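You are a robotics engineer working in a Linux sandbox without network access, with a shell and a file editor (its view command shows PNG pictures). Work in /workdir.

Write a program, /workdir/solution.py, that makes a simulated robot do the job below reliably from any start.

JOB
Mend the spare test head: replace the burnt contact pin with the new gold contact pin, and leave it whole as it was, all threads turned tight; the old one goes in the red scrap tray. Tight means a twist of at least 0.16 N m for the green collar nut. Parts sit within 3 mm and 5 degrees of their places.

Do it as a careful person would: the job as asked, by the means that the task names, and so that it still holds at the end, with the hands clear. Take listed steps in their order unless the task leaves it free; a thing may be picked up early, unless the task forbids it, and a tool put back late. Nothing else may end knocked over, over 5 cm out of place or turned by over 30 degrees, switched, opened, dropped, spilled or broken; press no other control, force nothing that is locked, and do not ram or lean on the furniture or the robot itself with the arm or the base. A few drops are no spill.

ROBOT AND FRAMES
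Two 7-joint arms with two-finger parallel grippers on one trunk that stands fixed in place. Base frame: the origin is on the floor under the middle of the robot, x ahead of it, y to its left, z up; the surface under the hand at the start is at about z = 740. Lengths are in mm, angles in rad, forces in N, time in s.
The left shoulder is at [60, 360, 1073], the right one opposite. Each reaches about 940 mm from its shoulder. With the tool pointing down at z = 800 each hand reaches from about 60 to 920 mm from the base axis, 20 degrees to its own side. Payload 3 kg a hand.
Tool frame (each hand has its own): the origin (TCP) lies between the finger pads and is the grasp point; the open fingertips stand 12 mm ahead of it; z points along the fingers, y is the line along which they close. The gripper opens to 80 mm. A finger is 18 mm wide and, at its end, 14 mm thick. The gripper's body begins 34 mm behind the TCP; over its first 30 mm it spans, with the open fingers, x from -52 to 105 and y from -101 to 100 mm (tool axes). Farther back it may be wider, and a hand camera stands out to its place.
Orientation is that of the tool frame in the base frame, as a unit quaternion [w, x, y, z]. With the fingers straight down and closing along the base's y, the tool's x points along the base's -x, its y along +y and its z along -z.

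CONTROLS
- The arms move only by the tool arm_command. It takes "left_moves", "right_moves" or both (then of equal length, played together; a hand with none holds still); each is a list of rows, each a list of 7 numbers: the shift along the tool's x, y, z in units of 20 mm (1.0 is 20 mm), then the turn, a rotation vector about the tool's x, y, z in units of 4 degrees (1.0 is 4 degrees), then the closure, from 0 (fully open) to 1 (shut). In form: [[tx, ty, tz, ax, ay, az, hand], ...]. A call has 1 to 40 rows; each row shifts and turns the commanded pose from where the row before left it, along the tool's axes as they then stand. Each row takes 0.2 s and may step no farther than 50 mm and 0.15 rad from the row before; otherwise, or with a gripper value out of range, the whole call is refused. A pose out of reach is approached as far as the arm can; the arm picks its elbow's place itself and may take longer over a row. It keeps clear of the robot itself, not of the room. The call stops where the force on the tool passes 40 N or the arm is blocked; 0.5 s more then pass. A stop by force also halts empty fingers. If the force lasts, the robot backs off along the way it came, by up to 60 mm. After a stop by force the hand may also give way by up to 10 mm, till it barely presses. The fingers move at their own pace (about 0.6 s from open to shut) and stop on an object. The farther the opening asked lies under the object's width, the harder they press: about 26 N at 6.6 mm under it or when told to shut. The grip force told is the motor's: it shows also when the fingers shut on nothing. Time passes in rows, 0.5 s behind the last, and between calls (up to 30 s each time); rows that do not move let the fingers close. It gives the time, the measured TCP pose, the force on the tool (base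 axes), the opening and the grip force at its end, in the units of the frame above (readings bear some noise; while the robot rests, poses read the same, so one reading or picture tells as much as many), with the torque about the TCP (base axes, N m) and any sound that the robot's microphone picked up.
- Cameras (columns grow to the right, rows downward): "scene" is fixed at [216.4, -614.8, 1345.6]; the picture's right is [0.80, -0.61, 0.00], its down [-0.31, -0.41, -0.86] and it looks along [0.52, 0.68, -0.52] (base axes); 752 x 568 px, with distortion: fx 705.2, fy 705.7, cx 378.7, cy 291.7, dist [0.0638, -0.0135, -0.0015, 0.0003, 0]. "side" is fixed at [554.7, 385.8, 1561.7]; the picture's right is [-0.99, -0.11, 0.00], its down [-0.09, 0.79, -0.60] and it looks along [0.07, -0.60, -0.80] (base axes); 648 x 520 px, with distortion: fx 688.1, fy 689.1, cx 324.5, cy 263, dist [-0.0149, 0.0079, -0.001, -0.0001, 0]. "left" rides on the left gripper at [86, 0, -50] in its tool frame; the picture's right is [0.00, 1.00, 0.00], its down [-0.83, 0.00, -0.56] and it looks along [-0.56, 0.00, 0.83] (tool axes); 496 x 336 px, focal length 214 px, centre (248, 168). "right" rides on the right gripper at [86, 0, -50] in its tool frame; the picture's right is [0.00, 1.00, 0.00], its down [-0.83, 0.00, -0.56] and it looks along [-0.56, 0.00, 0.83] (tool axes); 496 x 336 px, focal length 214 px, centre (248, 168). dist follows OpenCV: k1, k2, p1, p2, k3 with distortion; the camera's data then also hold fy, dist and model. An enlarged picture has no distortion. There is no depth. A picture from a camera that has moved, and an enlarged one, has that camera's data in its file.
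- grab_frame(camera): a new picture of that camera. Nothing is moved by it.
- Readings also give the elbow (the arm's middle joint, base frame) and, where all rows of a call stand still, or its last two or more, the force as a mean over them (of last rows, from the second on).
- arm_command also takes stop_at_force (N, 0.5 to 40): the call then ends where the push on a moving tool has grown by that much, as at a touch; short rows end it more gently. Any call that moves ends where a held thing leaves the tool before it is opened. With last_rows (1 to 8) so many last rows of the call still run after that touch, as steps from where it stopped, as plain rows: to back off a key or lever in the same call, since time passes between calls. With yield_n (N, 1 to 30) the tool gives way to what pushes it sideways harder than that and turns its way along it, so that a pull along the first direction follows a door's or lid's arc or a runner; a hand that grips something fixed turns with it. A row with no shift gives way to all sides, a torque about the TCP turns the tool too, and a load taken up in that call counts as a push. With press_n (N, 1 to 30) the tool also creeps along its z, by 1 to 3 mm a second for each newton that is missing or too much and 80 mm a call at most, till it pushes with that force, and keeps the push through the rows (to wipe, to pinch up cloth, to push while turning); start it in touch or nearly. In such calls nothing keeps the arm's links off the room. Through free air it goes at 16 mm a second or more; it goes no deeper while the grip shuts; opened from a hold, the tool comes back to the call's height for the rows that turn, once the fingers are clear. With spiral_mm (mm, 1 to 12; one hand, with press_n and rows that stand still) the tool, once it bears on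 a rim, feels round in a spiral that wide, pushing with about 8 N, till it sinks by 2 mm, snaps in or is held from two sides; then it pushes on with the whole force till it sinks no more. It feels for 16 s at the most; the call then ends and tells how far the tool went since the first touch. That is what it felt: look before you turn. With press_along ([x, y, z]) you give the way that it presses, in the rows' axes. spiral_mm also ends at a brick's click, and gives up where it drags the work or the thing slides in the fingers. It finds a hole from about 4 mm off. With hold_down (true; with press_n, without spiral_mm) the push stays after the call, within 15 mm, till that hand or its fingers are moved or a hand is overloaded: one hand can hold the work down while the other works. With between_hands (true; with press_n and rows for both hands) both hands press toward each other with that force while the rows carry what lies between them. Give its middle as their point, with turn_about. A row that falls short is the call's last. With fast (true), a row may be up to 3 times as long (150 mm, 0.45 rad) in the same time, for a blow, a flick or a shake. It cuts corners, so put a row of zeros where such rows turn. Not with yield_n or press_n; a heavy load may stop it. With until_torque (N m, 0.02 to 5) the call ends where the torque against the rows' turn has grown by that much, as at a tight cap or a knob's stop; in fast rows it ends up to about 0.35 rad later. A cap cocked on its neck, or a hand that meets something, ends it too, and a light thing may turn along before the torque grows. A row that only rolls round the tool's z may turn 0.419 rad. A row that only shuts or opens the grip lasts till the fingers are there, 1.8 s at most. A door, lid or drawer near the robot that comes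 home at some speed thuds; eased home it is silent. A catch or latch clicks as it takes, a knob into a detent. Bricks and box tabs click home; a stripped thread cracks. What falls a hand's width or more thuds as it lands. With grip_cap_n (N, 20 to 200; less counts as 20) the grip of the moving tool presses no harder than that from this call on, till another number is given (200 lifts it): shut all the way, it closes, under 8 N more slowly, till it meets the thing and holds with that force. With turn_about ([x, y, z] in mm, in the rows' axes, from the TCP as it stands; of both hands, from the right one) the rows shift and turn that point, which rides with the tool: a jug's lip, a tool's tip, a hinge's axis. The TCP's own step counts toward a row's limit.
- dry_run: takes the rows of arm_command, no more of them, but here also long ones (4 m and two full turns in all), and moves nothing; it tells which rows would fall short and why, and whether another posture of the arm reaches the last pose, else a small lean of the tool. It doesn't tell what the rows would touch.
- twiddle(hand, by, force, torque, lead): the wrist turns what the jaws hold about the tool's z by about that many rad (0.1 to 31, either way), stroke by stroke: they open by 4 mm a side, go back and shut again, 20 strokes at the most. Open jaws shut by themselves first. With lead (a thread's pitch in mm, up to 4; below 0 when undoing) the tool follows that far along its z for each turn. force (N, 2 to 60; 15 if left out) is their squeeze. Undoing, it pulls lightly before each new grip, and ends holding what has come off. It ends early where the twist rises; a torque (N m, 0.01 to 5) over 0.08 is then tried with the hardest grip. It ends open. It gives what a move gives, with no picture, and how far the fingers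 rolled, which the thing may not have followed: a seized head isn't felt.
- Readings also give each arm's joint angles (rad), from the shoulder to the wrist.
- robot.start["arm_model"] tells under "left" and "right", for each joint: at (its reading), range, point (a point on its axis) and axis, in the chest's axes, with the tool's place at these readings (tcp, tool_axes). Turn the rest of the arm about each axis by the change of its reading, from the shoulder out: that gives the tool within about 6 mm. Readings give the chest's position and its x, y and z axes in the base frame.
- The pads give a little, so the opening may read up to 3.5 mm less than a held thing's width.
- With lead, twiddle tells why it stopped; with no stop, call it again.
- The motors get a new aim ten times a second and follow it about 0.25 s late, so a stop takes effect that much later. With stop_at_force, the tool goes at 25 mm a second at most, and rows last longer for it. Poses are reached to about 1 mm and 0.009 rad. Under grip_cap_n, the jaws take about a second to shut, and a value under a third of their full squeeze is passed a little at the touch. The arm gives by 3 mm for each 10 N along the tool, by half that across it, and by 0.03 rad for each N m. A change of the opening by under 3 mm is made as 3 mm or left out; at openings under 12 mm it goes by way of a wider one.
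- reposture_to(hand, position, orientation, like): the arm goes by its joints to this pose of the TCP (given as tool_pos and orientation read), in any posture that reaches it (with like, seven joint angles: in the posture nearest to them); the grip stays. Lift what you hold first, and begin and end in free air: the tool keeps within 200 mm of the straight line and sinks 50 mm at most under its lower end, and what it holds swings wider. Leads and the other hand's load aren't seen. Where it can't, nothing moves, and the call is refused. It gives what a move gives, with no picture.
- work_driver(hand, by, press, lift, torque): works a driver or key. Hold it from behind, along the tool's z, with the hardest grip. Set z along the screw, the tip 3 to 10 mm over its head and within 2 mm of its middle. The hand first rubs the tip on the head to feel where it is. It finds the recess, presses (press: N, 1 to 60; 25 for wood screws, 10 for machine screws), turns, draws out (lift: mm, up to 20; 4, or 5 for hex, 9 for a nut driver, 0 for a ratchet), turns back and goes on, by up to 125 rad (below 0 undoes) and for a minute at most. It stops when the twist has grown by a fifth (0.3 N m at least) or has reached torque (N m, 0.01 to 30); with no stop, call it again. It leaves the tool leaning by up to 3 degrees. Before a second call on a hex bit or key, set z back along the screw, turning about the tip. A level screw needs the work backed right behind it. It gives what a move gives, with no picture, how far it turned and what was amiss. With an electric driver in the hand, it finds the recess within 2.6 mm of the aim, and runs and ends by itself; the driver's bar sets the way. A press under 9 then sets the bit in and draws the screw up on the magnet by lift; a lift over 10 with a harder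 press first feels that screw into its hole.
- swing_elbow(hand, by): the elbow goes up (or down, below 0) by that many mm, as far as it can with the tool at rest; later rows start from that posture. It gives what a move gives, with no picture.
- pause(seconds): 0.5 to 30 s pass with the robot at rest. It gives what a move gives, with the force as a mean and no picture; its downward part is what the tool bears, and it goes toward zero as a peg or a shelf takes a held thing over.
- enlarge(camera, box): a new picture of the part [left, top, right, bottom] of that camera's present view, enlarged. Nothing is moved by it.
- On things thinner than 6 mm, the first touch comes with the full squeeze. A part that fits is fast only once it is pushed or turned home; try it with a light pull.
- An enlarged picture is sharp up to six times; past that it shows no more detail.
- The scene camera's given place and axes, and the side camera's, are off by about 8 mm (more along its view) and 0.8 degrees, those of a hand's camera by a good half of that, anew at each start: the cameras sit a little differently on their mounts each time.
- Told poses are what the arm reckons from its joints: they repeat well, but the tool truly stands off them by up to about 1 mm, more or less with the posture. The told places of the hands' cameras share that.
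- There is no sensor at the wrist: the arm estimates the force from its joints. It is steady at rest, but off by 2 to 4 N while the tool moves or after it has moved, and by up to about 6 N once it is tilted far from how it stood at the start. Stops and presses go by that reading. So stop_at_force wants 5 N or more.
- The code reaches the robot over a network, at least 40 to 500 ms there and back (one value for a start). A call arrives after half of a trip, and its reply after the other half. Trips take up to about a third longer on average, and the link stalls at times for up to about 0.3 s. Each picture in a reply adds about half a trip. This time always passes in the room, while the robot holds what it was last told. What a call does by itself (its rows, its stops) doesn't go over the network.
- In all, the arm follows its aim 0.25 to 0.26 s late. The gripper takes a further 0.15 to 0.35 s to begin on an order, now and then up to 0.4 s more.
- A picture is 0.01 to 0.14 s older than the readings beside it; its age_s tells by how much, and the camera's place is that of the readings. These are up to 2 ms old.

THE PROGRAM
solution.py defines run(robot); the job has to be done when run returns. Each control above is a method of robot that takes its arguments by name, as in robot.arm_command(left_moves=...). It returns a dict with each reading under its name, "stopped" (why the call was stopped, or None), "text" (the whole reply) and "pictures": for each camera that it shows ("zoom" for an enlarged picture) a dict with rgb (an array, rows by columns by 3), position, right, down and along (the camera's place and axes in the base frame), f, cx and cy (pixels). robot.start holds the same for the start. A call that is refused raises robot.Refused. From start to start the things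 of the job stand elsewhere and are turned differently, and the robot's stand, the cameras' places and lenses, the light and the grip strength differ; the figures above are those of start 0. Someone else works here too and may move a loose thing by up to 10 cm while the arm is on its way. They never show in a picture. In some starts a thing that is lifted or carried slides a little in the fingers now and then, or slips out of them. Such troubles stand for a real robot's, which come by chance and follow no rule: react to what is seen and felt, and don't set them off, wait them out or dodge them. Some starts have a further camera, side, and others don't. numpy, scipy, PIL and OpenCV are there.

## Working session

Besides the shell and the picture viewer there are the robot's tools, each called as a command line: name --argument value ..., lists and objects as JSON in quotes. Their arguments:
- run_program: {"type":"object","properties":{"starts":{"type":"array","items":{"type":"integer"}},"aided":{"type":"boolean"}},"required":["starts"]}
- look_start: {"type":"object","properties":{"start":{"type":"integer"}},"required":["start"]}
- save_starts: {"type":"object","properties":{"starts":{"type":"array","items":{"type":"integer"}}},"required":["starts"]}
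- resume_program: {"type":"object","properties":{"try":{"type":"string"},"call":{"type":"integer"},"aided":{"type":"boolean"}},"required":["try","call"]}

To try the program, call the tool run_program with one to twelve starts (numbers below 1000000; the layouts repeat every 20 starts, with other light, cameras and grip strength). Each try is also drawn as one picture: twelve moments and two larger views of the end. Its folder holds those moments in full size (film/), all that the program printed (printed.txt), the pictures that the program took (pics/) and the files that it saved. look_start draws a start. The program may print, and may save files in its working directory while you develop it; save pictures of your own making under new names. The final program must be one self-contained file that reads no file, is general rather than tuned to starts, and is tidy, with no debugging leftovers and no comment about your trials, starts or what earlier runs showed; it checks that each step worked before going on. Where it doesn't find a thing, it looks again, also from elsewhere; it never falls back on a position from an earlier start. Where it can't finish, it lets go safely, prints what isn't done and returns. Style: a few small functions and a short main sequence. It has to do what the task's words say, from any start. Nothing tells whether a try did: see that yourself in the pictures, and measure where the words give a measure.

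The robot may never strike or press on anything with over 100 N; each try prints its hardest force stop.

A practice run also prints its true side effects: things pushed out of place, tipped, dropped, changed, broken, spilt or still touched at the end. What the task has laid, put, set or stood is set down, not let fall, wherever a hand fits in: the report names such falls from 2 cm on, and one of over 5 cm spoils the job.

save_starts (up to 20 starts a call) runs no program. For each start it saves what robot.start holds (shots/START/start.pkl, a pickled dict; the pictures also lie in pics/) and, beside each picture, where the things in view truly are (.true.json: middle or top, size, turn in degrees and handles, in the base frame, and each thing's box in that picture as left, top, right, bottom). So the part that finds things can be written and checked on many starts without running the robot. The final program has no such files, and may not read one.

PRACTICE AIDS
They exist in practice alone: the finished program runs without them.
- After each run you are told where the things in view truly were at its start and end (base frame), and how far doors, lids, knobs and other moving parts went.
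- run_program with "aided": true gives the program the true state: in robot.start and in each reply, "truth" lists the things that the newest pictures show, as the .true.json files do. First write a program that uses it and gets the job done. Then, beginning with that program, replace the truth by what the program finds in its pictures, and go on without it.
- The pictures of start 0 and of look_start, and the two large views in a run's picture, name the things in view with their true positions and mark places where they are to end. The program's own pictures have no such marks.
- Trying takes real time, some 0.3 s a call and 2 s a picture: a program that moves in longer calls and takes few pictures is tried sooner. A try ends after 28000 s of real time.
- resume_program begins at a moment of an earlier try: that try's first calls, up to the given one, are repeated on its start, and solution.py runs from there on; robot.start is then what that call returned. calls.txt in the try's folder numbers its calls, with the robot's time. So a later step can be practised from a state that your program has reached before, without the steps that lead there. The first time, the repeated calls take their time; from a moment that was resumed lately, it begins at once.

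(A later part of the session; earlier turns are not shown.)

```bash
cd /workdir; wc -l dev/core.py; cat dev/core.py | sed -n 1,330p
```

```text
895 dev/core.py
"""Mend the test head: strip it, scrap the burnt pin, fit the gold pin and build the head up again.

Lengths are in mm, angles in rad. A tool pose is [x, y, z, yaw, lean]: with both angles zero the
fingers point down and close along y; a lean tips them about that line, away from the hand camera.
"""
from functools import cache
from itertools import islice, product

import cv2
import numpy as np
from scipy.linalg import null_space
from scipy.ndimage import binary_closing, distance_transform_edt, maximum_filter1d, minimum_filter1d
from scipy.optimize import least_squares
from scipy.spatial.transform import Rotation

UP = np.array([0., 0., 1.])
TABLE, TRAY_FLOOR, TRAY_RIM = 740, 744, 764
NECK, PALM_ON_PIN = 802, 813.5
CLEARANCE, CARRY, VANTAGE = 13, 890, 1000
LEAD, THREAD_DEPTH, TWIST = 1.5, 5, 0.3
MATCH = 0.38
CELL = 4
YAWS = np.radians(np.arange(-60, 241, 30))
STANDING, LYING, OVERTURNED = np.radians([0]), np.radians([55, -55, 90, -90]), np.radians([105, -105])
ANYHOW = np.radians([0, 90, -90, 180])
ATTITUDES = np.array([(np.sin(tilt) * np.cos(a), np.sin(tilt) * np.sin(a), np.cos(tilt))
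                      for tilt in np.linspace(0, np.pi, 9)
                      for a in np.linspace(0, 2 * np.pi, round(18 * np.sin(tilt)) or 1, endpoint=False)])

# The head's plate, block, hose connector and neck: how far each reaches along x and y, and its top.
FIXTURE = (47, 66, 751), (28, 38, 775), (10, 46, 772), (16, 16, NECK)

# Colours: bounds on log red/green, log green/blue and log brightness, against those of the table.
BARE = (-.06, -.07, -.8), (.08, .07, .4)
RED = (.35, -9, -9), (9, 9, 9)
GREEN = (-9, -.2, -9), (-.25, 9, 9)
GOLD = (-.1, .07, -9), (.25, 9, 9)
WHITE = (-.17, -.2, -.45), (-.06, -.04, 9)
STEEL = (-.17, -.2, -9), (-.04, -.04, 9)
SOOT = (-.2, -.4, -9), (.3, -.05, -.5)
BROWN = (.03, .03, 0), (.35, .4, 9)

# Profiles of the turned parts: (height, radius) from the foot up, the head's from its neck.
PIN = [(.3, 3), (1.15, 3.9), (14, 3.9), (14, 5.9), (32, 5.9), (34.5, 2.5), (55.3, 2.5), (58.8, 1)]
INSULATOR = [(0, 7), (.4, 9.5), (23.9, 9.5), (25, 8.5), (25, 2.9)]
SLEEVE = [(0, 9.9), (.25, 14.35), (2.3, 14.4), (3, 12.55), (27.4, 12.55), (29, 11), (29, 4.4)]
NUT = [(0, 15.3), (.7, 19.8), (17, 19.65), (17, 13.2)]
HEAD = [(-7.3, 19.8), (9, 19.65), (9, 12.9), (9, 12.55), (27.4, 12.55), (29, 11), (29, 4.4),
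        (29, 2.5), (41.3, 2.5), (44.8, 1)]


class Mishap(Exception):
    """A step did not work and can be tried again."""


class Unfinished(Exception):
    """The job cannot go on."""


def turn(vector):
    return Rotation.from_rotvec(vector).as_matrix()


def tool_axes(yaw, lean):
    return turn(yaw * UP) @ turn([0, np.pi - lean, 0])


def wrap(angle, middle=0):
    return middle + (angle - middle + np.pi) % (2 * np.pi) - np.pi


def apart(a, b):
    return np.linalg.norm(a[..., :2] - b[..., :2], axis=-1)


def lattice(*ticks):
    return np.stack(np.meshgrid(*ticks, indexing='ij'), -1).reshape(-1, len(ticks))


def square(reach, step):
    ticks = np.arange(-reach, reach + .01, step)
    return lattice(ticks, ticks, [0])


def raised(pose, by):
    return pose + [0, 0, by, 0, 0]


def above(pose):
    """The pose at a height where the hand and its load pass over the head."""
    return raised(pose, max(0, CARRY + 40 * abs(pose[4]) - pose[2]))


class Part:
    """A turned part. Its point lies on its axis, where the fingers take it.

    grip is the height of that point over its foot; seat, that of its foot over the head's neck.
    """

    def __init__(self, name, colour, profile, grip=0, seat=0):
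        self.name, self.colour, self.is_pin = name, colour, profile is PIN
        self.resting = LYING if self.is_pin else ANYHOW
        self.profile = np.array(profile) - [grip, 0]
        self.width = 2 * np.interp(-8, *self.profile.T)
        self.middle, self.seat = self.profile[[0, -1], 0].mean(), (seat + grip) * UP
        self.point, self.axis, self.threaded, self.lost = np.zeros(3), UP, False, False

    def shape(self, axis):
        """What shows of the profile: an upright pin has its tail in a hole."""
        return self.profile[3 if self.is_pin and axis[2] > .9 else 0:]

    def depth(self, rise):
        """How far it reaches below its point when its axis has that upward component."""
        return (self.profile @ [-rise, np.sqrt(max(0, 1 - rise ** 2))]).max()

    def slack(self, grasp):
        """How far above this grasp the fingertips would still get hold of it."""
        return max(3, self.point[2] + 14 - 8 * abs(self.axis[2]) - grasp[2])

    def span(self, yaw):
        """The room that it takes between fingers that close on its point at that yaw."""
        along = self.axis @ turn(yaw * UP)[:, 1]
        return self.width if abs(along) < .1 else 2 * max(self.depth(along), self.depth(-along))

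    def cover(self, points):
        """The height of its top for those points that are over it or nearly so."""
        reach = max(self.depth(self.axis[0]), self.depth(self.axis[1])) + 6
        return (apart(points, self.point) < reach) * (self.point[2] + self.depth(-self.axis[2]))


# ---------------------------------------------------------------- seeing

class View:
    """A hand camera's picture. mount is the shift and turn of that camera from its told place."""

    def __init__(self, picture, mount, table_tint):
        self.picture, self.mount = picture, mount
        self.told = np.column_stack([picture[key] for key in ('right', 'down', 'along')])
        self.tone = cv2.GaussianBlur(np.log(picture['rgb'].astype('f4') + 12), (0, 0), 1)
        self.tint = self.tone @ [[1, 0, 0], [-1, 1, 1], [0, -1, 0]] - table_tint

    @property
    def eye(self):
        return self.picture['position'] + self.told @ self.mount[:3]

    def project(self, points):
        seen = (points - self.eye) @ (self.told @ turn(self.mount[3:]))
        centre = [self.picture['cx'] - .5, self.picture['cy'] - .5]
        return seen[..., :2] / np.maximum(seen[..., 2:], 1) * self.picture['f'] + centre

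    def scale(self, points):
        return self.picture['f'] / ((points - self.eye) @ self.told[:, 2])

    def normals(self, points, tangents):
        along = self.project(points + .01 * tangents) - self.project(points) + 1e-12
        return along[:, ::-1] * [1, -1] / np.linalg.norm(along, axis=1, keepdims=True)

    def mask(self, colour):
        return ((self.tint > colour[0]) & (self.tint < colour[1])).all(2).astype('f4')

    def sees(self, points):
        """Which points show in the picture short of the fingers."""
        pixels = self.project(points)
        return ((pixels > 2) & (pixels < np.array(self.tone.shape[1::-1]) * [.99, .63])).all(-1)

    def edges(self, scale, slack):
        """For each of twelve directions, how clearly an edge within slack mm faces that way."""
        blur = max(.5, .25 * scale)
        smooth = cv2.GaussianBlur(self.tone, (0, 0), blur)
        dy, dx = np.array(np.gradient(smooth, axis=(0, 1))) * np.hypot(blur, 1)
        xx, yy, xy = (dx * dx).sum(2), (dy * dy).sum(2), (dx * dy).sum(2)
        facing = np.dstack([((xx - yy) * np.cos(a) + 2 * xy * np.sin(a)) / (xx + yy + .001)
                            for a in np.arange(12) * np.pi / 6])
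        disc = cv2.getStructuringElement(cv2.MORPH_ELLIPSE, (2 * int(slack * scale) + 1,) * 2)
        return cv2.dilate(facing.astype('f4'), disc)


def sample(image, pixels):
    return cv2.remap(image, pixels.astype('f4'), None, cv2.INTER_LINEAR)


def outline(profile, point, axis, eye, gap):
    """Points and tangents of a turned part's rims and flanks as the eye sees them; which are on its contour."""
    height = (eye - point) @ axis
    outward = eye - point - height * axis
    distance = np.linalg.norm(outward)
    rows = [(r * np.cos(a), r * np.sin(a), z, -np.sin(a), np.cos(a), 0) for z, r in profile
            for a in np.linspace(0, 2 * np.pi, int(6.3 * r / gap) + 1, endpoint=False)]
    for (z0, r0), (z1, r1) in zip(profile, profile[1:]):
        if z1 - z0 > 3 and r0 < distance:
            x, y = r0 / distance, np.sqrt(1 - (r0 / distance) ** 2)
            for z, side in product(np.arange(z0 + gap / 2, z1, gap), (-1, 1)):
                r = np.interp(z, (z0, z1), (r0, r1))
                rows.append((r * x, r * y * side, z, 0, 0, 1))
    points, tangents = np.hsplit(np.array(rows), 2)
    sight = ([distance, 0, height] - points) / np.hypot(distance, height)
    x, y, z = (points + np.outer(np.geomspace(.3, 70, 40), [1, -1])[..., None, None] * sight).T
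    seen, contour = (np.hypot(x, y) > np.interp(z, *profile.T, left=0, right=0) - .05).all(2).T
    axes = np.array([outward / distance, np.cross(axis, outward) / distance, axis])
    return point + points[seen] @ axes, tangents[seen] @ axes, contour[seen]


def search(views, part, poses, shifts=np.zeros((1, 3)), step=.5):
    """Distinct matches (score, point, axis) of the shifted poses to edges and colour, the best first."""
    points, axes = map(np.array, zip(*poses))
    scores = np.zeros((len(poses), len(shifts)))
    for view in views:
        edges = view.edges(view.scale(points[0]), 1.15 * (step - .5))
        coloured = view.mask(part.colour)
        if part.colour != GREEN:
            edges[cv2.dilate(view.mask(GREEN), np.ones((7, 7))) > 0] = 0
        for score, point, axis in zip(scores, points, axes):
            rim, tangents, contour = outline(part.shape(axis), point, axis, view.eye, min(2, 2 * step))
            inner = rim - .3 * np.cross(axis, np.cross(rim - point, axis))
            facing = np.round(np.arctan2(*view.normals(rim, tangents).T[::-1]) * 12 / np.pi) % 12
            pixels = view.project(rim + shifts[:, None])
            pixels[..., 0] = 12 * pixels[..., 0].round() + facing
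            agreement = np.average(sample(edges.reshape(len(edges), -1), pixels), 1,
                                   np.where(contour, 1, min(1, part.width / 20) ** 2))
            tinted = sample(coloured, view.project(inner[::3] + shifts[:, None]))
            score += agreement * np.minimum(1, 3 * tinted.mean(1)) / len(views)
    points = points[:, None] + shifts
    while True:
        best = np.unravel_index(scores.argmax(), scores.shape)
        yield scores[best], points[best], axes[best[0]]
        scores[(apart(points, points[best]) < 15) & (axes @ axes[best[0]] > .8)[:, None]] = 0


def match(*arguments):
    return next(search(*arguments))


def trace(view, points, tangents, reach):
    """The strongest edge within reach across each outline point: pixels, normals in mm, weights."""
    pixels, normals = view.project(points), view.normals(points, tangents)
    scale, steps = view.scale(points)[:, None], np.linspace(-reach, reach, 21)
    line = sample(view.tone, pixels[:, None] + (steps * scale)[..., None] * normals[:, None])
    slope = np.linalg.norm(line[:, 2:] - line[:, :-2], axis=2) / (reach / 5)
    peak = slope.max(1)
    crest = np.maximum(slope - .7 * peak[:, None], 1e-9)
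    offset = (crest @ steps[1:-1] / crest.sum(1))[:, None]
    clear = (peak > slope[:, [0, -1]].max(1)) & line.all((1, 2))
    weights = clear * peak ** 2 / (peak ** 2 + .015) * np.sqrt(20 / len(points))
    return pixels + normals * offset * scale, normals / scale, weights


def refine(views, profile, point, axis, shift, tilt=0, remount=0, starts=None):
    """Fit a part's point and axis, and the camera's mount, to the edges in these views.

    shift, tilt and remount tell how far each may be off; starts, where the part shows in each view.
    """
    spread = np.r_[shift, [tilt] * 3, remount * np.array([6, 6, 12, .01, .01, .01])]
    mount, first_mount = views[0].mount, views[0].mount.copy()

    def place(guess):
        change = guess * spread
        mount[:] = first_mount + change[6:]
        return point + change[:3], turn(change[3:6])

    def misfit(guess):
        centre, turned = place(guess)
        terms = [guess]
        for view, rim, pixels, normals, weights in traces:
            gap = ((view.project(centre + rim @ turned.T) - pixels) * normals).sum(1) / .15
            terms.append(weights * gap / (1 + gap ** 2 / 4) ** .25)
        return np.concatenate(terms)

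    best = np.zeros(12)
    for reach in 2, 1.5, 1, .6, .6:
        centre, turned = place(best)
        traces = []
        for view, start in zip(views, starts or [centre] * len(views)):
            rim, tangents, _ = outline(profile, start, turned @ axis, view.eye, 1)
            traces.append((view, (rim - start) @ turned, *trace(view, rim, tangents, reach)))
        best, starts = least_squares(misfit, best, method='lm').x, None
    centre, turned = place(best)
    return centre, turned @ axis


# ---------------------------------------------------------------- moving

class Hand:
    """One arm with its gripper and camera."""

    def __init__(self, robot, side):
        self.robot, self.side, self.sign = robot, side, {'left': 1, 'right': -1}[side]
        self.shoulder = np.array([60, 360 * self.sign, 1073.])
        self.home = np.array([380, 480 * self.sign, 1050, 0, 0])
        self.mount, self.table_tint, self.closure = np.zeros(6), 0, 0.
        self.load = self.hold = self.neck = self.reference = None
        self.note(robot.start)
        self.first = View(robot.start['pictures'][side], self.mount, 0), self.pose[:3], self.axes

    def note(self, reply):
        """Take over a reply's readings and tell why the call stopped, if it did."""
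        position, orientation, joints, self.opening = (
            reply[f'{self.side}_{key}'] for key in ('tool_pos', 'orientation', 'joint angles', 'width'))
        self.axes = axes = Rotation.from_quat(np.roll(orientation, -1)).as_matrix()
        yaw = wrap(np.arctan2(-axes[0, 1], axes[1, 1]), self.sign * (joints[6] - .4))
        self.pose = np.r_[position, yaw, np.arctan2(-axes[2, 0], -axes[2, 2])]
        stopped = reply.get('stopped') or ''
        if self.load and ('left the tool' in stopped or self.opening < 2.5):
            part, self.load = self.load, None
            part.lost = True
            raise Mishap(f'the {part.name} slipped out of the fingers')
        return stopped

    def rows(self, stops, step, swing):
        """Rows from the measured pose through these poses, at most step mm and swing rad each."""
        rows, pose, axes = [], self.pose, self.axes
        for stop in stops:
            way = stop - pose
            count = max(np.linalg.norm(way[:3]) / step, np.linalg.norm(way[3:]) / swing)
            for goal in np.linspace(pose, stop, int(count) + 2)[1:]:
                goal_axes = tool_axes(*goal[3:])
                twist = Rotation.from_matrix(axes.T @ goal_axes).as_rotvec(degrees=True)
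                rows.append(np.r_[(goal - pose)[:3] @ axes / 20, twist / 4, self.closure].tolist())
                pose, axes = goal, goal_axes
        return rows

    def command(self, rows, still=1, **options):
        rows = rows + [[0] * 6 + [self.closure]] * still
        for first in range(0, len(rows), 40):
            reply = self.robot.arm_command(**{f'{self.side}_moves': rows[first:first + 40]}, **options)
            if stopped := self.note(reply):
                return stopped
        return ''

    def reaches(self, *poses):
        """Whether the arm can go down to each of these poses and be righted again after the last."""
```

```bash
cd /workdir; sed -n 330,620p dev/core.py
```

```text
        """Whether the arm can go down to each of these poses and be righted again after the last."""
        stops = [stop for pose in poses for stop in (above(pose), pose, above(pose))]
        rows = self.rows(stops + [stops[-1] * [1, 1, 1, 0, 0]], 200, .7)
        reply = self.robot.dry_run(**{f'{self.side}_moves': rows})
        return 'fall short' not in reply['text']

    def move(self, *stops, step=40):
        if self.command(self.rows(stops, step, .135)):
            raise Mishap(f'the {self.side} hand was stopped on its way')

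    def feel(self, pose, heights):
        """Go down through these heights over the pose, ever slower, until a touch."""
        for height in [height for height in heights if height < self.pose[2] - pose[2]]:
            step = np.clip(height / 6, 1.3, 5)
            if self.command(self.rows([raised(pose, height)], step, .02), stop_at_force=6):
                break
        return self.pose[2] - pose[2]

    def jaws(self, opening):
        self.closure = float(1 - opening / 80)
        self.command([])

    def twiddle(self, by, **options):
        reply = self.robot.twiddle(hand=self.side, by=by, lead=float(LEAD * np.sign(by)), **options)
        stopped = self.note(reply)
        self.closure = 1. if 'still held' in stopped else max(0., 1 - self.opening / 80)
        return stopped

    def let_go(self):
        self.load = None
        self.jaws(min(80, self.opening + 17))

    def rise(self):
        if above(self.pose)[2] > self.pose[2] + 10:
            self.move(above(self.pose), step=8)

    def travel(self, pose):
        """Go to a pose in free air. An arm that has run into the ends of its joints is first unwound."""
        self.move(pose)
        if (abs(self.pose - pose) > [20, 20, 20, .1, .1]).any():
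            home = dict(position=self.home[:3].tolist(), orientation=[0, 0, 1, 0])
            like = list(self.robot.start[f'{self.side}_joint angles'])
            self.note(self.robot.reposture_to(hand=self.side, like=like, **home))
            self.move(pose)

    def hover(self, point, height, yaw=0):
        """Stand over the point, or as near to that as the arm comes with ease."""
        self.rise()
        self.closure = 1. if self.load else 0.
        place = self.shoulder + (point - self.shoulder) * min(1, 770 / apart(point, self.shoulder))
        y = self.sign * max(self.sign * place[1], -200)
        self.travel(np.array([max(place[0], 330), y, height, yaw, 0]))

    def rest(self):
        self.rise()
        self.travel(self.home)

    def circle(self, point, distance, height):
        """Stand on three sides of the point in turn, facing it."""
        for yaw in -1, 1, 0:
            stand = point - distance * turn(yaw * UP)[:, 0]
            yield self.hover(np.minimum(stand, self.neck + [120, np.inf, 0]), height, yaw)

    def look(self, point=None, half=40):
        """The camera's whole picture, or an enlarged one that reaches half mm around the point."""
        if point is None:
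            picture = self.robot.grab_frame(camera=self.side)['pictures'][self.side]
        else:
            view, position, axes = self.first
            point = position + axes @ ((point - self.pose[:3]) @ self.axes)
            size = np.array(view.tone.shape[1::-1])
            span = size * np.clip(half * view.scale(point) / size[1], 1 / 12, 1 / 2)
            centre = np.clip(view.project(point), span, size - span)
            box = np.r_[centre - span, centre + span].astype(int).tolist()
            picture = self.robot.enlarge(camera=self.side, box=box)['pictures']['zoom']
        return View(picture, self.mount, self.table_tint)


@cache
def gripper_hull(opening):
    """Tool-frame points that fill the fingers, palm, bracket, camera and wrist; where each piece begins."""
    inner, outer = opening / 2, opening / 2 + 16
    boxes = [(-9, 9, inner, outer, -34, 12), (-9, 9, -outer, -inner, -34, 12),
             (-32, 32, -100, 100, -90, -34), (-52, -32, -35, 35, -90, -44),
             (60, 102, -25, 25, -80, -52), (-55, 55, -55, 55, -260, -110)]
    pieces = [lattice(*(np.linspace(a, b, int(b - a) // 15 + 2) for a, b in np.reshape(box, (3, 2))))
              for box in boxes]
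    return np.concatenate(pieces), np.cumsum([0] + [len(piece) for piece in pieces[:-1]])


class Bench:
    """The hands, one of them at work, the parts, and a chart of where bare table and red tray were seen."""

    def __init__(self, robot, parts):
        self.hands, self.parts = (Hand(robot, 'left'), Hand(robot, 'right')), parts
        self.hand, self.relief, self.failed_grasps = self.hands[0], None, []
        self.cells = lattice(np.arange(100, 1200, CELL), np.arange(-700, 700, CELL), [0])
        self.cells = self.cells.reshape(1100 // CELL, -1, 3)
        self.charts = {colour: np.zeros(self.cells.shape[:2], bool) for colour in (BARE, RED)}

    def use(self, hand):
        if hand is not self.hand:
            self.hand.rest()
        self.hand = hand
        return hand

    def hand_for(self, point):
        return self.use(self.hands[0 if point[1] > self.hand.neck[1] + 40 else 1])

    def index(self, points):
        steps = np.round((points - self.cells[0, 0])[..., :2] / CELL).astype(int)
        return tuple(np.moveaxis(steps.clip(0, np.array(self.cells.shape[:2]) - 1), -1, 0))

    def floor(self):
        """For each cell, the height of the table or of the head's fixed parts."""
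        reach = abs(self.cells - self.hand.neck)[..., :2]
        return np.max([np.where((reach < box[:2]).all(2), box[2], TABLE) for box in FIXTURE], axis=0)

    def survey(self):
        """Chart a new view and give it. What is wide and behind the head counts as rising like the leaflet."""
        view, x, floor = self.hand.look(), self.cells[..., 0], self.floor()
        for colour, height in (BARE, TABLE), (RED, TRAY_RIM - 6):
            points = self.cells + height * UP
            shown = sample(cv2.blur(view.mask(colour), (3, 3)), view.project(points)) > .5
            self.charts[colour] = np.where(view.sees(points), shown, self.charts[colour])
        inside = CELL * distance_transform_edt(~(self.charts[BARE] | self.charts[RED]))
        front = np.where((inside > 35) & (x > self.hand.neck[0] + 110), x - 35, np.inf).min(0)
        height = np.maximum(np.minimum(1.7 * inside, 20), 1.4 * (x - minimum_filter1d(front, 120 // CELL)))
        self.relief = np.select([floor > TABLE, self.room(RED) > 14, self.charts[RED]],
                                [floor, TRAY_FLOOR, TRAY_RIM], TABLE + height)
        return view

    def overview(self):
        return [self.survey() for _ in self.hand.circle(self.hand.neck, 145, VANTAGE)]

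    def room(self, colour):
        """For each cell, how far that colour reaches all around it."""
        chart = self.charts[colour]
        return CELL * distance_transform_edt(binary_closing(chart, iterations=5) if colour == RED else chart)

    def others(self, part):
        return [other for other in self.parts if other is not part and not other.lost]

    def ground(self, part, points):
        """The height of whatever, but for that part, is under these points."""
        return np.max([self.relief[self.index(points)]] + [other.cover(points) for other in self.others(part)], 0)

    def touch(self, part, pose, span):
        """How deep the hand, opened around that span, may get into other things. Its body counts threefold."""
        points, pieces = gripper_hull(round(span) + 16)
        points = pose[:3] + points @ tool_axes(*pose[3:]).T
        depths = np.maximum.reduceat(self.ground(part, points) - points[:, 2], pieces).clip(0)
        return depths[:2].sum() + 3 * depths[2:].sum()

    def strain(self, part, pose, span):
        """A pose's cost: for what the hand may touch, for a stretched arm and for a twisted wrist."""
        stretch = np.linalg.norm(pose[:3] - 207 * tool_axes(*pose[3:])[:, 2] - self.hand.shoulder)
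        twist = .4 * abs(pose[3]) + abs(pose[4]) + 2 * pose[4] ** 2
        return self.touch(part, pose, span) / 3 + max(0, stretch - 780) / 10 + twist


# ---------------------------------------------------------------- finding

def find_head(hand, head):
    """Look over the table for green things, and take the nearest that has the head's outline."""
    for y in -40, -200, 120:
        hand.table_tint = 0
        hand.hover(np.array([520, y, 0]), VANTAGE)
        wide = hand.look()
        hand.table_tint = np.median(wide.tint[wide.mask(BROWN) > 0], axis=0)
        spots = lattice(np.arange(350, 900, 4), np.arange(-400, 400, 4), [NECK + 5])
        green = cv2.blur(View(wide.picture, hand.mount, hand.table_tint).mask(GREEN), (3, 3))
        spots = spots[sample(green, wide.project(spots)[None])[0] > .6]
        while len(spots):
            spot = spots[0] * [1, 1, 0] + [15, 0, NECK]
            score, point, _ = match([hand.look(spot, 60)], head, [(spot, UP)], square(30, 1.5), 1.5)
            if score > 1.7 * MATCH:
                return point
            spots = spots[apart(spots, spot) > 30]
    raise Unfinished('the test head was not found')


def calibrate(bench, head):
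    """Work out the camera's mounting error and the head's place from views all around the head."""
    hand = bench.hand
    for _ in range(2):
        hand.neck, views = find_head(hand, head), []
        for back, height, yaw in (60, 950, 0), (30, 900, -.8), (20, 880, 0), (20, 890, 1.4), (40, 920, .5):
            hand.hover(hand.neck - [back, 0, 0], height, -hand.sign * yaw)
            views.append(hand.look(hand.neck + 15 * UP, 52))
        for reach in 28, 8, 4:
            starts = [match([view], head, [(hand.neck, UP)], square(reach, 1), 1)[1] for view in views]
            hand.neck, _ = refine(views, head.profile, hand.neck, UP, [20, 20, 0], remount=1, starts=starts)
        if all(match([view], head, [(hand.neck, UP)])[0] > MATCH for view in views):
            hand.reference = bench.overview()
            return
        hand.mount[:] = 0
    raise Unfinished('the views of the test head do not agree')


def confirm(hand, part):
    """Whether a close look shows the part about where it is thought to be; its pose is brought up to date."""
    view = hand.look(part.point + part.middle * part.axis)
    score, point, axis = match([view], part, [(part.point, part.axis)], square(3, .5))
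    part.lost = score < MATCH
    if not part.lost:
        part.point, _ = refine([view], part.shape(axis), point, axis, [2, 2, 0])
    return not part.lost


def occupied(bench, part, points):
    """Which points are at the head's neck or where another part is known to be."""
    return np.any([apart(points, bench.hand.neck) < 28] + [other.cover(points) for other in bench.others(part)], 0)


def changes(bench, part):
    """The spots where the bench differs most from how it first looked, or where gold shows if that is sought."""
    points = np.concatenate([bench.cells + (bench.floor() + lift)[..., None] * UP for lift in (10, 32)])
    votes = witnesses = 0
    for old, new in zip(bench.hand.reference, bench.overview()):
        seen, pixels = old.sees(points) & new.sees(points), new.project(points)
        change = sample(new.tone, pixels) - sample(old.tone, old.project(points))
        changed = abs(change - np.median(change[seen], axis=0)).max(2) > .17
        votes += seen * np.maximum(changed, 6 * (part.colour == GOLD) * sample(new.mask(GOLD), pixels))
        witnesses += seen
    strength = (votes / np.maximum(witnesses, 2)) ** 2 * np.where(occupied(bench, part, points), .2, 1)
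    strength = cv2.GaussianBlur(strength, (0, 0), 8 / CELL) * (bench.relief[bench.index(points)] <= NECK)
    for _ in range(6):
        spot = points.reshape(-1, 3)[strength.argmax()]
        strength[apart(points, spot) < 25] = 0
        yield spot


def scan(bench, part, spot):
    """The best few scores, points and axes of the part near the spot, in close views from three sides."""
    hand = bench.hand_for(spot)
    views = [hand.look(spot, 50) for _ in hand.circle(spot, 100, 950)]
    floor, ticks = bench.floor()[apart(bench.cells, spot) < 15], np.arange(-13.5, 14, 1.5)
    shifts = lattice(ticks, ticks, np.arange(-1, np.ptp(floor) + 16, 2.5))
    poses = [(np.r_[(spot - part.middle * axis)[:2], floor.min() + part.depth(axis[2])], axis)
             for axis in ATTITUDES]
    for _, point, axis in islice(search(views, part, poses, shifts, 1.5), 4):
        for step in 1.5, 1, 1:
            axes = [turn(vector) @ axis for vector in .09 * step * square(1, 1)[:, :2] @ null_space([axis]).T]
            poses = [(point + part.middle * (axis - other), other) for other in axes]
            _, point, axis = match(views, part, poses, .7 * step * lattice(*[range(-2, 3)] * 3), step)
        point, axis = refine(views, part.shape(axis), point, axis, [1, 1, 1], .1)
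        score = match(views, part, [(point, axis)])[0] * (.75 if occupied(bench, part, point) else 1)
        yield score, point, np.sign(axis[2]) * UP if abs(axis[2]) > .99 else axis


def seek(bench, part):
    """Find the part in any attitude by looking closely wherever something has changed."""
    for _ in range(3):
        best = [0]
        for spot in changes(bench, part):
            best = max(best, *scan(bench, part, spot), key=lambda found: found[0])
            if best[0] > 1.3 * MATCH:
                break
        if best[0] > .9 * MATCH:
            part.lost, part.point, part.axis = False, *best[1:]
            return
    raise Unfinished(f'the {part.name} was not found')


def find(bench, part):
    """Bring the part's pose and the chart around it up to date, with the nearer hand above it."""
    def visit():
        bench.hand_for(part.point).hover(part.point - [30, 0, 0], CARRY + 15)
        return bench.hand

    if part.lost or not confirm(visit(), part):
        seek(bench, part)
        visit()
    bench.survey()


# ---------------------------------------------------------------- handling

def holding_pose(part, hold, spot, yaw, pitch):
    """The tool pose that has the part, held so, resting on the spot with its axis pitched from upright."""
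    offset, axis = hold
    lean = wrap(np.arctan2(-axis[0], -axis[2]) - pitch)
    axes = tool_axes(yaw, lean)
    return np.r_[spot + part.depth(axes[2] @ axis) * UP - axes @ offset, yaw, lean]


def hold_of(part, position, axes):
    """The part's point and axis in the frame of a tool."""
    return (part.point - position) @ axes, part.axis @ axes
```

```bash
cd /workdir; sed -n 620,920p dev/core.py
```

```text
def placings(bench, part, hold, spot, pitches):
    """The least strained ways to put the part, held so, on the spot: each with strain, pose and pitch."""
    ways = [(holding_pose(part, hold, spot, yaw, pitch), pitch)
            for yaw, pitch in product(-bench.hand.sign * YAWS, pitches)]
    ways = [(bench.strain(part, pose, part.width), pose, pitch) for pose, pitch in ways
            if abs(pose[4]) < 1.4 and bench.touch(part, pose, part.width) < 25]
    return sorted(ways, key=lambda way: way[0])[:6]


def grasps(bench, part, anyhow):
    """Tool poses that have the part between the fingers: square to its axis, or anyhow."""
    sign, rise = bench.hand.sign, part.axis[2]
    yaws = list(-sign * YAWS) if anyhow or abs(rise) == 1 else []
    if abs(rise) < 1:
        yaws += list(wrap(np.arctan2(part.axis[1], part.axis[0]) + [0, np.pi], -1.6 * sign))
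    leans = np.radians([0] if part.threaded else range(-45, 31, 15))
    for yaw, lean, shift in product(yaws, leans, (0, -6, 6) if anyhow else (0,)):
        heights = (part.point[2], part.point[2] - part.depth(rise) + 12 * np.cos(lean) + 9 * abs(np.sin(lean)) + 2,
                   part.threaded * PALM_ON_PIN, anyhow * (part.point[2] + part.depth(-rise) - 12))
        yield np.r_[(part.point + turn(yaw * UP) @ [shift, 0, 0])[:2], max(heights), yaw, lean]


def plan(bench, part, spot, pitches, leeway):
    """The least strained grasp that gets the part to the spot and touches nothing by more than the leeway."""
    costs, options = [], []
    for grasp in grasps(bench, part, pitches is ANYHOW):
        span, retries = part.span(grasp[3]), sum(abs(grasp - old)[3:].max() < .2 for old in bench.failed_grasps)
        if bench.touch(part, grasp, span) < part.slack(grasp) + leeway:
            cost = bench.strain(part, grasp, span) + apart(grasp, part.point) / 6 + span / 20 + 4 * retries
            costs.append((cost, grasp))
    for cost, grasp in sorted(costs, key=lambda option: option[0])[:70]:
        hold = hold_of(part, grasp[:3], tool_axes(*grasp[3:]))
        options += [(cost + way[0], grasp, way[1]) for way in placings(bench, part, hold, spot, pitches)]
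    options.sort(key=lambda option: option[0])
    return next((grasp for _, grasp, end in options[:40] if bench.hand.reaches(grasp, end)), None)


def straddle(hand, part, grasp):
    """Bring the open fingers down on both sides of the part, checking on the way that it is still there."""
    hand.move(above(grasp))
    hand.closure = max(0., 1 - float(part.span(grasp[3]) + 16) / 80)
    hand.move(raised(grasp, 50), step=20)
    point = part.point
    if not confirm(hand, part):
        raise Mishap(f'the {part.name} has moved')
    grasp = grasp + np.r_[part.point - point, 0, 0]
    if hand.feel(grasp, (30, 8, 0)) > part.slack(grasp):
        raise Mishap(f'the fingers did not get around the {part.name}')


def unscrew(hand, nut):
    """Turn the nut off its thread and bring the fingers lower around it."""
    if not any('come off' in hand.twiddle(-31, force=25, torque=1) for _ in range(4)):
        raise Mishap('the nut did not come off its thread')
    nut.threaded, nut.point = False, np.r_[hand.pose[:2], NECK + nut.seat[2]]
    hand.jaws(nut.width + 16)
    hand.feel(np.r_[nut.point, hand.pose[3], 0], (0,))


def pick(hand, part, grasp):
    straddle(hand, part, grasp)
    if part.threaded:
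        unscrew(hand, part)
    hand.hold, span = hold_of(part, hand.pose[:3], hand.axes), part.span(grasp[3])
    hand.jaws(0)
    if not (span - 4 if span == part.width else 3) < hand.opening < span + 2.5:
        hand.let_go()
        raise Mishap(f'the {part.name} is not in the fingers')
    hand.load = part


def take(bench, part, where, pitches):
    """Pick the part up and tell where and how to put it down.

    One on its head is first laid on its side. One that is hemmed in is first shifted, or else its neighbour.
    """
    rise, neck = part.axis[2], bench.hand.neck
    routes = [(part, free_spot, OVERTURNED) if rise < -.7 and pitches is STANDING else (part, where, pitches),
              (part, free_spot, LYING if part.is_pin and abs(rise) > .7 else ANYHOW)]
    routes += [(other, free_spot, STANDING) for other in bench.others(part)
               if not other.is_pin and apart(other.point, part.point) < 50 < apart(other.point, neck)]
    first = len(bench.failed_grasps) // 2 % len(routes)
    for leeway, (thing, where, pitches) in product((0, 35), routes[first:] + routes[:first]):
        grasp = plan(bench, thing, where(bench, thing), pitches, leeway)
        if grasp is not None:
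            bench.failed_grasps.append(grasp)
            pick(bench.hand, thing, grasp)
            bench.failed_grasps.clear()
            return where, pitches
    raise Unfinished(f'the {part.name} is out of reach')


def carry(bench, goal):
    """Take the held part over the goal, low enough that it would not fall far from the fingers."""
    hand, part = bench.hand, bench.hand.load
    count = max(apart(goal, hand.pose) / 10, np.linalg.norm((goal - hand.pose)[3:]) / .13)
    stops, heights = np.linspace(hand.pose, goal, int(count) + 2), []
    size = np.hypot(*part.profile.T).max()
    for pose in stops:
        axes = tool_axes(*pose[3:])
        point, axis = hand.hold @ axes.T
        underside = point + square(size, size / 3) - part.depth(axis[2]) * UP
        points = np.r_[gripper_hull(round(hand.opening))[0] @ axes.T, underside]
        ground = bench.ground(part, pose[:3] + points).clip(TRAY_RIM)
        heights.append(min((ground - points[:, 2]).max() + CLEARANCE, above(pose)[2]))
    heights = maximum_filter1d(heights, 3)
    stops[:, 2] = np.minimum(np.maximum.accumulate(heights), np.maximum.accumulate(heights[::-1])[::-1])
    hand.move(*stops, step=11)


def inspect(hand):
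    """Measure how the part sits in the fingers, in which it may have slid."""
    part = hand.load
    point, axis = hand.pose[:3] + hand.axes @ hand.hold[0], hand.axes @ hand.hold[1]
    view = hand.look(point - 8 * axis, 34)
    shifts = lattice([0], np.arange(-1.5, 1.6, .5), np.arange(-4, 15, .5)) @ hand.axes.T
    start = match([view], part, [(point, axis)], shifts)[1]
    point, axis = refine([view], part.profile, point, axis, [1, 1, 2], .03, starts=[start])
    return (point - hand.pose[:3]) @ hand.axes, axis @ hand.axes


def lower(bench, where, pitches):
    """Set the held part down on the spot that where gives, feeling for the hole if it catches on the head."""
    hand, part = bench.hand, bench.hand.load
    spot = where(bench, part)
    ways = (way for way in placings(bench, part, hand.hold, spot, pitches) if hand.reaches(way[1]))
    _, pose, pitch = next(ways, (None, None, None))
    if pose is None:
        raise Mishap(f'the place for the {part.name} is out of reach')
    carry(bench, pose)
    hold = hand.hold if pitches is ANYHOW else inspect(hand)
    pose = holding_pose(part, hold, spot, pose[3], pitch)
    hand.move(raised(pose, hand.pose[2] - pose[2]))
    short = hand.feel(pose, (48, 38, 28, 18, 9, -3) if where is seat_spot else (12, -4))
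    if short > 4 and where is seat_spot:
        hand.command([], still=3, press_n=8, spiral_mm=4, press_along=(-hold[1]).tolist())
        short = hand.feel(np.r_[hand.pose[:2], pose[2:]], (-3,))
    if short > 7:
        hand.hover(spot, CARRY)
        bench.survey()
        raise Mishap(f'the {part.name} stopped {short:.0f} mm short')
    part.axis = turn(pose[3] * UP)[:, 0] * np.sign(pitch) if pitch else UP
    part.point = np.r_[(hand.pose[:3] + hand.axes @ hold[0])[:2], spot[2] + part.depth(part.axis[2])]
    part.lost = pitches is ANYHOW
    hand.let_go()
    hand.rise()


def seat_spot(bench, part):
    return bench.hand.neck + part.seat - part.depth(1) * UP


def free_spot(bench, _):
    """A clear place on the table, close in front of the head."""
    cost = apart(bench.cells, bench.hand.neck + [-50, -15, 0]) + 50 * (60 - bench.room(BARE)).clip(0)
    return bench.cells.reshape(-1, 3)[cost.argmin()] + TABLE * UP


def tray_spot(bench, _):
    """The middle of the scrap tray; it is looked for anew where the chart does not show it whole."""
    for offset in (-60, -200), (-120, 0), (-150, -300), (-60, 200):
        room = bench.room(RED)
        if room.max() > 42:
            return bench.cells[room > room.max() - 5].mean(0) + TRAY_FLOOR * UP
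        bench.hand.hover(bench.hand.neck + np.r_[offset, 0], VANTAGE)
        bench.survey()
    raise Unfinished('the red scrap tray was not found')


def bring(bench, part, where, pitches, arrived):
    """Take the part to the spot that where gives, as often as it takes for a look to show it arrived.

    What will not go down there is set aside, looked at and taken anew.
    """
    for _ in range(16):
        try:
            if not bench.hand.load:
                find(bench, part)
                if arrived():
                    return
                routes = [take(bench, part, where, pitches)] * 2
            if routes:
                lower(bench, *routes.pop())
            else:
                lower(bench, free_spot, bench.hand.load.resting)
                part.lost = True
        except Mishap as mishap:
            print(f'Trying again: {mishap}.')
    raise Unfinished(f'the {part.name} did not get to its place')


def take_off(bench, part):
    bring(bench, part, free_spot, STANDING, lambda: apart(part.point, bench.hand.neck) > 50)


def scrap(bench, pin):
    def in_tray():
        return pin.point[2] < TRAY_RIM and bench.room(RED)[bench.index(pin.point)] > 10

    bring(bench, pin, tray_spot, LYING, in_tray)


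def fit(bench, part):
    def seated():
        return np.linalg.norm(part.point - bench.hand.neck - part.seat) < 3 and part.axis[2] == 1

    bring(bench, part, seat_spot, STANDING, seated)


def tighten(bench, nut):
    """Turn the nut down until it holds the twist, and see that it has gone all the way."""
    for twist in TWIST, TWIST, .8 * TWIST:
        fit(bench, nut)
        hand, nut.threaded = bench.hand, True
        try:
            straddle(hand, nut, np.r_[nut.point[:2], PALM_ON_PIN + THREAD_DEPTH, 0, 0])
            hand.jaws(0)
            hand.feel(hand.pose, (-3,))
            tight = any('torque asked' in hand.twiddle(25, force=20, torque=twist) for _ in range(3))
            hand.jaws(nut.width + 20)
            hand.hover(hand.neck - [30, 0, 0], CARRY)
            nut.point = hand.neck + nut.seat - THREAD_DEPTH * UP
            if tight and confirm(hand, nut) and apart(nut.point, hand.neck) < 1:
                return
        except Mishap as mishap:
            print(f'Trying again: {mishap}.')
        take_off(bench, nut)
    raise Unfinished('the nut did not turn tight')


def withdraw(bench):
    """Set down what is still held and take the hand away."""
    hand = bench.hand
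    for _ in range(3):
        try:
            if hand.load:
                lower(bench, free_spot, hand.load.resting)
            return hand.rest()
        except (Mishap, hand.robot.Refused) as mishap:
            print(f'The hand is not yet clear: {mishap}.')


def locate(bench, head):
    """Find the head with each hand, and with it its parts; then look for the gold pin."""
    *fitted, gold_pin = bench.parts
    for hand in bench.hands[::-1]:
        bench.use(hand)
        calibrate(bench, head)
    for part in fitted:
        part.point = hand.neck + part.seat - part.threaded * THREAD_DEPTH * UP
    seek(bench, gold_pin)


def run(robot):
    head = Part('test head', GREEN, HEAD)
    nut = Part('collar nut', GREEN, NUT, grip=15.5, seat=THREAD_DEPTH - 8)
    sleeve = Part('nose sleeve', STEEL, SLEEVE, grip=17.5)
    insulator = Part('insulator', WHITE, INSULATOR, grip=16)
    burnt_pin = Part('burnt pin', SOOT, PIN, grip=30, seat=-14)
    gold_pin = Part('gold pin', GOLD, PIN, grip=30, seat=-14)
    nut.threaded = True
    bench = Bench(robot, [nut, sleeve, insulator, burnt_pin, gold_pin])
    steps = [(locate, head), (take_off, nut), (take_off, sleeve), (take_off, insulator), (scrap, burnt_pin),
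             (fit, gold_pin), (fit, insulator), (fit, sleeve), (tighten, nut)]
    try:
        while steps:
            step, part = steps[0]
            step(bench, part)
            steps.pop(0)
        print('The test head is mended.')
    except (Unfinished, Mishap, robot.Refused) as reason:
        left = ', '.join(f"{step.__name__.replace('_', ' ')} the {part.name}" for step, part in steps)
        print(f'Stopped: {reason}. Not done: {left}.')
    withdraw(bench)
```

```bash
cd /workdir; ls runs | tail -15; grep -H -E "Trying again|REPOSTURE|fell short|Stopped|mended|not yet clear" runs/025_start*/printed.txt | cut -c1-200; cat dev/mk.sh; cat dev/drop.py; cat dev/spy.py
```

```text
022_start16
023_start17
023_start18
023_start19
024_start17
025_start20
025_start21
025_start22
025_start23
025_start24
025_start25
025_start26
025_start27
025_start28
025_start29
runs/025_start20/printed.txt:The test head is mended.
runs/025_start21/printed.txt:The test head is mended.
runs/025_start22/printed.txt:The test head is mended.
runs/025_start23/printed.txt:Trying again: the collar nut slipped out of the fingers.
runs/025_start23/printed.txt:The test head is mended.
runs/025_start24/printed.txt:The test head is mended.
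runs/025_start25/printed.txt:Trying again: the insulator has moved.
runs/025_start25/printed.txt:The test head is mended.
runs/025_start26/printed.txt:The test head is mended.
runs/025_start27/printed.txt:Trying again: the nose sleeve has moved.
runs/025_start27/printed.txt:The test head is mended.
runs/025_start28/printed.txt:The test head is mended.
runs/025_start29/printed.txt:The test head is mended.
#!/bin/sh
cd /workdir; cat dev/core.py dev/spy.py "$@" > solution.py; python -c "import ast;ast.parse(open('solution.py').read())"

# ======================= fault injection =======================
import os
SEED=int.from_bytes(os.urandom(3),'big'); RNG=np.random.default_rng(SEED); DONE={}; P_DROP=.6
_carry=carry
def carry(bench,goal):
    hand=bench.hand; part=hand.load; key=(part.name,apart(hand.pose,hand.neck)<20)
    if key not in DONE:
        DONE[key]=1
        if RNG.random()<P_DROP and apart(goal,hand.pose)>30:
            to=hand.pose+RNG.uniform(.05,.95)*(goal-hand.pose)
            if RNG.random()<.7: to[3]=-hand.sign*RNG.uniform(-.8,1.5); to[4]=RNG.choice([-1,1])*RNG.uniform(.3,.8)
            _carry(bench,to); print('  DROP',part.name,'at',hand.pose[:3]-hand.neck*[1,1,0],np.degrees(hand.pose[3:]))
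            hand.jaws(part.width+16); hand.jaws(0)
    _carry(bench,goal)
_scan=scan
def scan(bench,part,*a):
    t=TRUTH.get(NAMES[part.name][0])
    if t and t['centre'][2]<700: raise Unfinished('ON THE FLOOR')
    STATE['scans']=STATE.get('scans',0)+1
    if STATE['scans']>7: raise Unfinished('SEEK FAILED')
    return _scan(bench,part,*a)
_seek=seek
def seek(bench,part):
    STATE['scans']=0; _seek(bench,part)


# ======================= dev harness (not part of the solution) =======================
import pickle, time, functools, traceback
np.set_printoptions(precision=1, suppress=True, linewidth=200)
LOG=[]; TRUTH={}; STATE={}; HOOKS={}
NAMES={'collar nut':('green collar nut',8.5),'nose sleeve':('steel nose sleeve',14.5),'insulator':('white pin insulator',12.5),'burnt pin':('burnt contact pin',29.5),'gold pin':('gold contact pin',29.5),'test head':('steel nose sleeve',14.5)}
class Spy:
    def __init__(s,r): s.r=r; s.start=r.start; s.Refused=r.Refused; s.t=0; s.eat(r.start); s.dry=0
    def eat(s,rep):
        for t in rep.get('truth') or []:
            if 'centre' in t:
                old=TRUTH.get(t['name']); TRUTH[t['name']]=t; b=STATE.get('bench')
                held=b and b.hand.load and NAMES[b.hand.load.name][0]==t['name']
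                if old and not held and np.linalg.norm(np.subtract(old['centre'],t['centre']))>6: print('      ** truth',t['name'],old['centre'],'->',t['centre'],'tilt',t['tilt'])
    def __getattr__(s,name):
        def call(**kw):
            rep=getattr(s.r,name)(**kw); s.eat(rep); s.t=rep.get('time_s',s.t)
            if name in('grab_frame','enlarge'):
                pic=list(rep['pictures'].values())[0]; b=STATE['bench']; h=b.hand
                LOG.append(dict(tag=STATE.get('tag',''),side=kw['camera'],pic=pic,truth=rep.get('truth'),pose=h.pose.copy(),axes=h.axes.copy(),mount=h.mount.copy(),tint=h.table_tint,neck=h.neck,load=h.load and h.load.name,hold=h.hold))
            elif name=='dry_run':
                s.dry+=1
                if 'short' in rep['text']: print('      dry',rep['text'][:110])
            elif name=='reposture_to': print('      REPOSTURE',s.t,STATE['bench'].hand.pose)
            elif name=='twiddle': print('      twiddle',kw['by'],'t',s.t,rep[kw['hand']+'_tool_pos'],'w',rep[kw['hand']+'_width'],'rolled',rep['text'].split('fingers rolled:')[-1].replace('\n',' ')[:150])
            elif name=='arm_command':
                side='left' if 'left_moves' in kw else 'right'
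                if 'short' in rep['text'] and not rep['stopped']: print('      fell short',s.t,rep[side+'_tool_pos'],rep['text'].split('chest axes')[1][60:260].replace('\n',' '))
                if (rep['stopped'] and 'as much as was asked' not in rep['stopped']) or 'spiral_mm' in kw: print('      stop',s.t,'from',STATE['bench'].hand.pose[:3],'of',len(kw[side+'_moves']),rep[side+'_tool_pos'],'F',rep[side+'_wrist_force'],'w',rep[side+'_width'],str(rep['stopped'])[:90 if 'spiral_mm' not in kw else 200], rep['text'].split('chest axes')[1][70:].replace('\n',' ') if 'spiral_mm' in kw else '')
            return rep
        return call
def off(part,point=None,axis=None):
    n,h=NAMES[part.name]; t=TRUTH.get(n); point=part.point if point is None else point; axis=part.axis if axis is None else axis
    if point is None: return ''
    mid=point+(h+part.profile[0,0]-(PIN[0][0] if 'pin' in part.name else 0))*axis
    return 'mid %s tilt %.1f'%(mid,np.degrees(np.arccos(np.clip(axis[2],-1,1))))+(' | err %s true tilt %s'%(mid-t['centre'],t['tilt']) if t else '')
def spy(name,after=None):
    f=globals()[name]
    @functools.wraps(f)
    def g(*a,**k):
        part=next((x for x in a if isinstance(x,Part)),None) or STATE['bench'].hand.load
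        old=STATE.get('tag',''); STATE['tag']=name+':'+(part.name if part else ''); STATE['scores']=[]
        try: r=f(*a,**k)
        finally: STATE['tag']=old
        print('%6.1f #%d %s %s:'%(STATE['robot'].t,len(LOG),name,part.name if part else ''),after(r,part,*a) if after else '',flush=True)
        if name in HOOKS: HOOKS[name](part,*a)
        return r
    globals()[name]=g
_match=match
def match(*a,**k):
    r=_match(*a,**k); STATE.setdefault('scores',[]).append(round(float(r[0]),2)); return r
sc=lambda:str(STATE['scores'][-12:])
spy('find_head',lambda r,p,*a:f'{r} {sc()} tint {np.round(a[0].table_tint*100)}')
spy('calibrate',lambda r,p,b,*a:f'{b.hand.neck} {b.hand.mount[:3]} {np.degrees(b.hand.mount[3:])} {sc()} '+off(p,b.hand.neck))
spy('confirm',lambda r,p,*a:f'{r} {sc()} {off(p)}')
_scan0=scan
def scan(bench,part,spot):
    old=STATE.get('tag',''); STATE['tag']='scan:'+part.name; c=time.process_time()
    R=sorted(_scan0(bench,part,spot),key=lambda r:-r[0]); STATE['tag']=old
    LOG[-1]['scan']=(spot,0,[(o.name,o.point,o.axis) for o in bench.others(part)]); r=R[0]
    print('%6.1f #%d scan %s:'%(STATE['robot'].t,len(LOG),part.name),spot.round(),'cpu %.0f -> %.2f'%(time.process_time()-c,r[0]),off(part,r[1],r[2]),' '.join('%.2f/%d'%(x[0],np.degrees(np.arccos(np.clip(x[2][2],-1,1)))) for x in R[1:]),flush=True)
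    return R
_changes=changes
def changes(bench,part):
    old=STATE.get('tag',''); STATE['tag']='changes:'+part.name
    R=list(_changes(bench,part)); STATE['tag']=old; t=TRUTH.get(NAMES[part.name][0])
    LOG[-1]['changes']=dict(part=part.name,spots=R,others=[(o.name,o.point,o.axis) for o in bench.others(part)],relief=bench.relief.astype('f2'),truth=dict(TRUTH))
    print('%6.1f #%d changes %s:'%(STATE['robot'].t,len(LOG),part.name),' '.join(str((r-bench.hand.neck)[:2].round())+('*%.0f'%apart(r,np.array(t['centre'])) if t and apart(r,np.array(t['centre']))<30 else '') for r in R),flush=True)
    return R
spy('seek',lambda r,p,*a:off(p))
spy('plan',lambda r,p,b,_,spot,pit,lee:f'{b.hand.side} '+('NONE' if r is None else f'grasp {r[:3]} {np.degrees(r[3:])} touch {b.touch(p,r,p.span(r[3])):.0f}')+f' spot {spot} n {len(pit)} lee {lee} dry {STATE["robot"].dry}')
spy('pick',lambda r,p,h,*a:f'w {h.opening} hold {h.hold[0]}')
spy('inspect',lambda r,p,h:f'{sc()} hold {r[0]} axis {np.degrees(r[1])} '+off(p,h.pose[:3]+h.axes@r[0],h.axes@r[1]))
spy('lower',lambda r,p,b,*a:f'{p.point} tool {np.degrees(b.hand.pose[3:])}')
spy('tighten')
_Bench=Bench
class Bench(_Bench):
    def __init__(s,*a): super().__init__(*a); STATE['bench']=s
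_run=run
def run(robot):
    STATE['robot']=Spy(robot)
    try: _run(STATE['robot'])
    finally:
        b=STATE['bench']; pickle.dump(dict(log=LOG,charts=b.charts,relief=b.relief),open('data.pkl','wb'))
```

```bash
cd /workdir; sh dev/mk.sh
```

```text
(no output)
```

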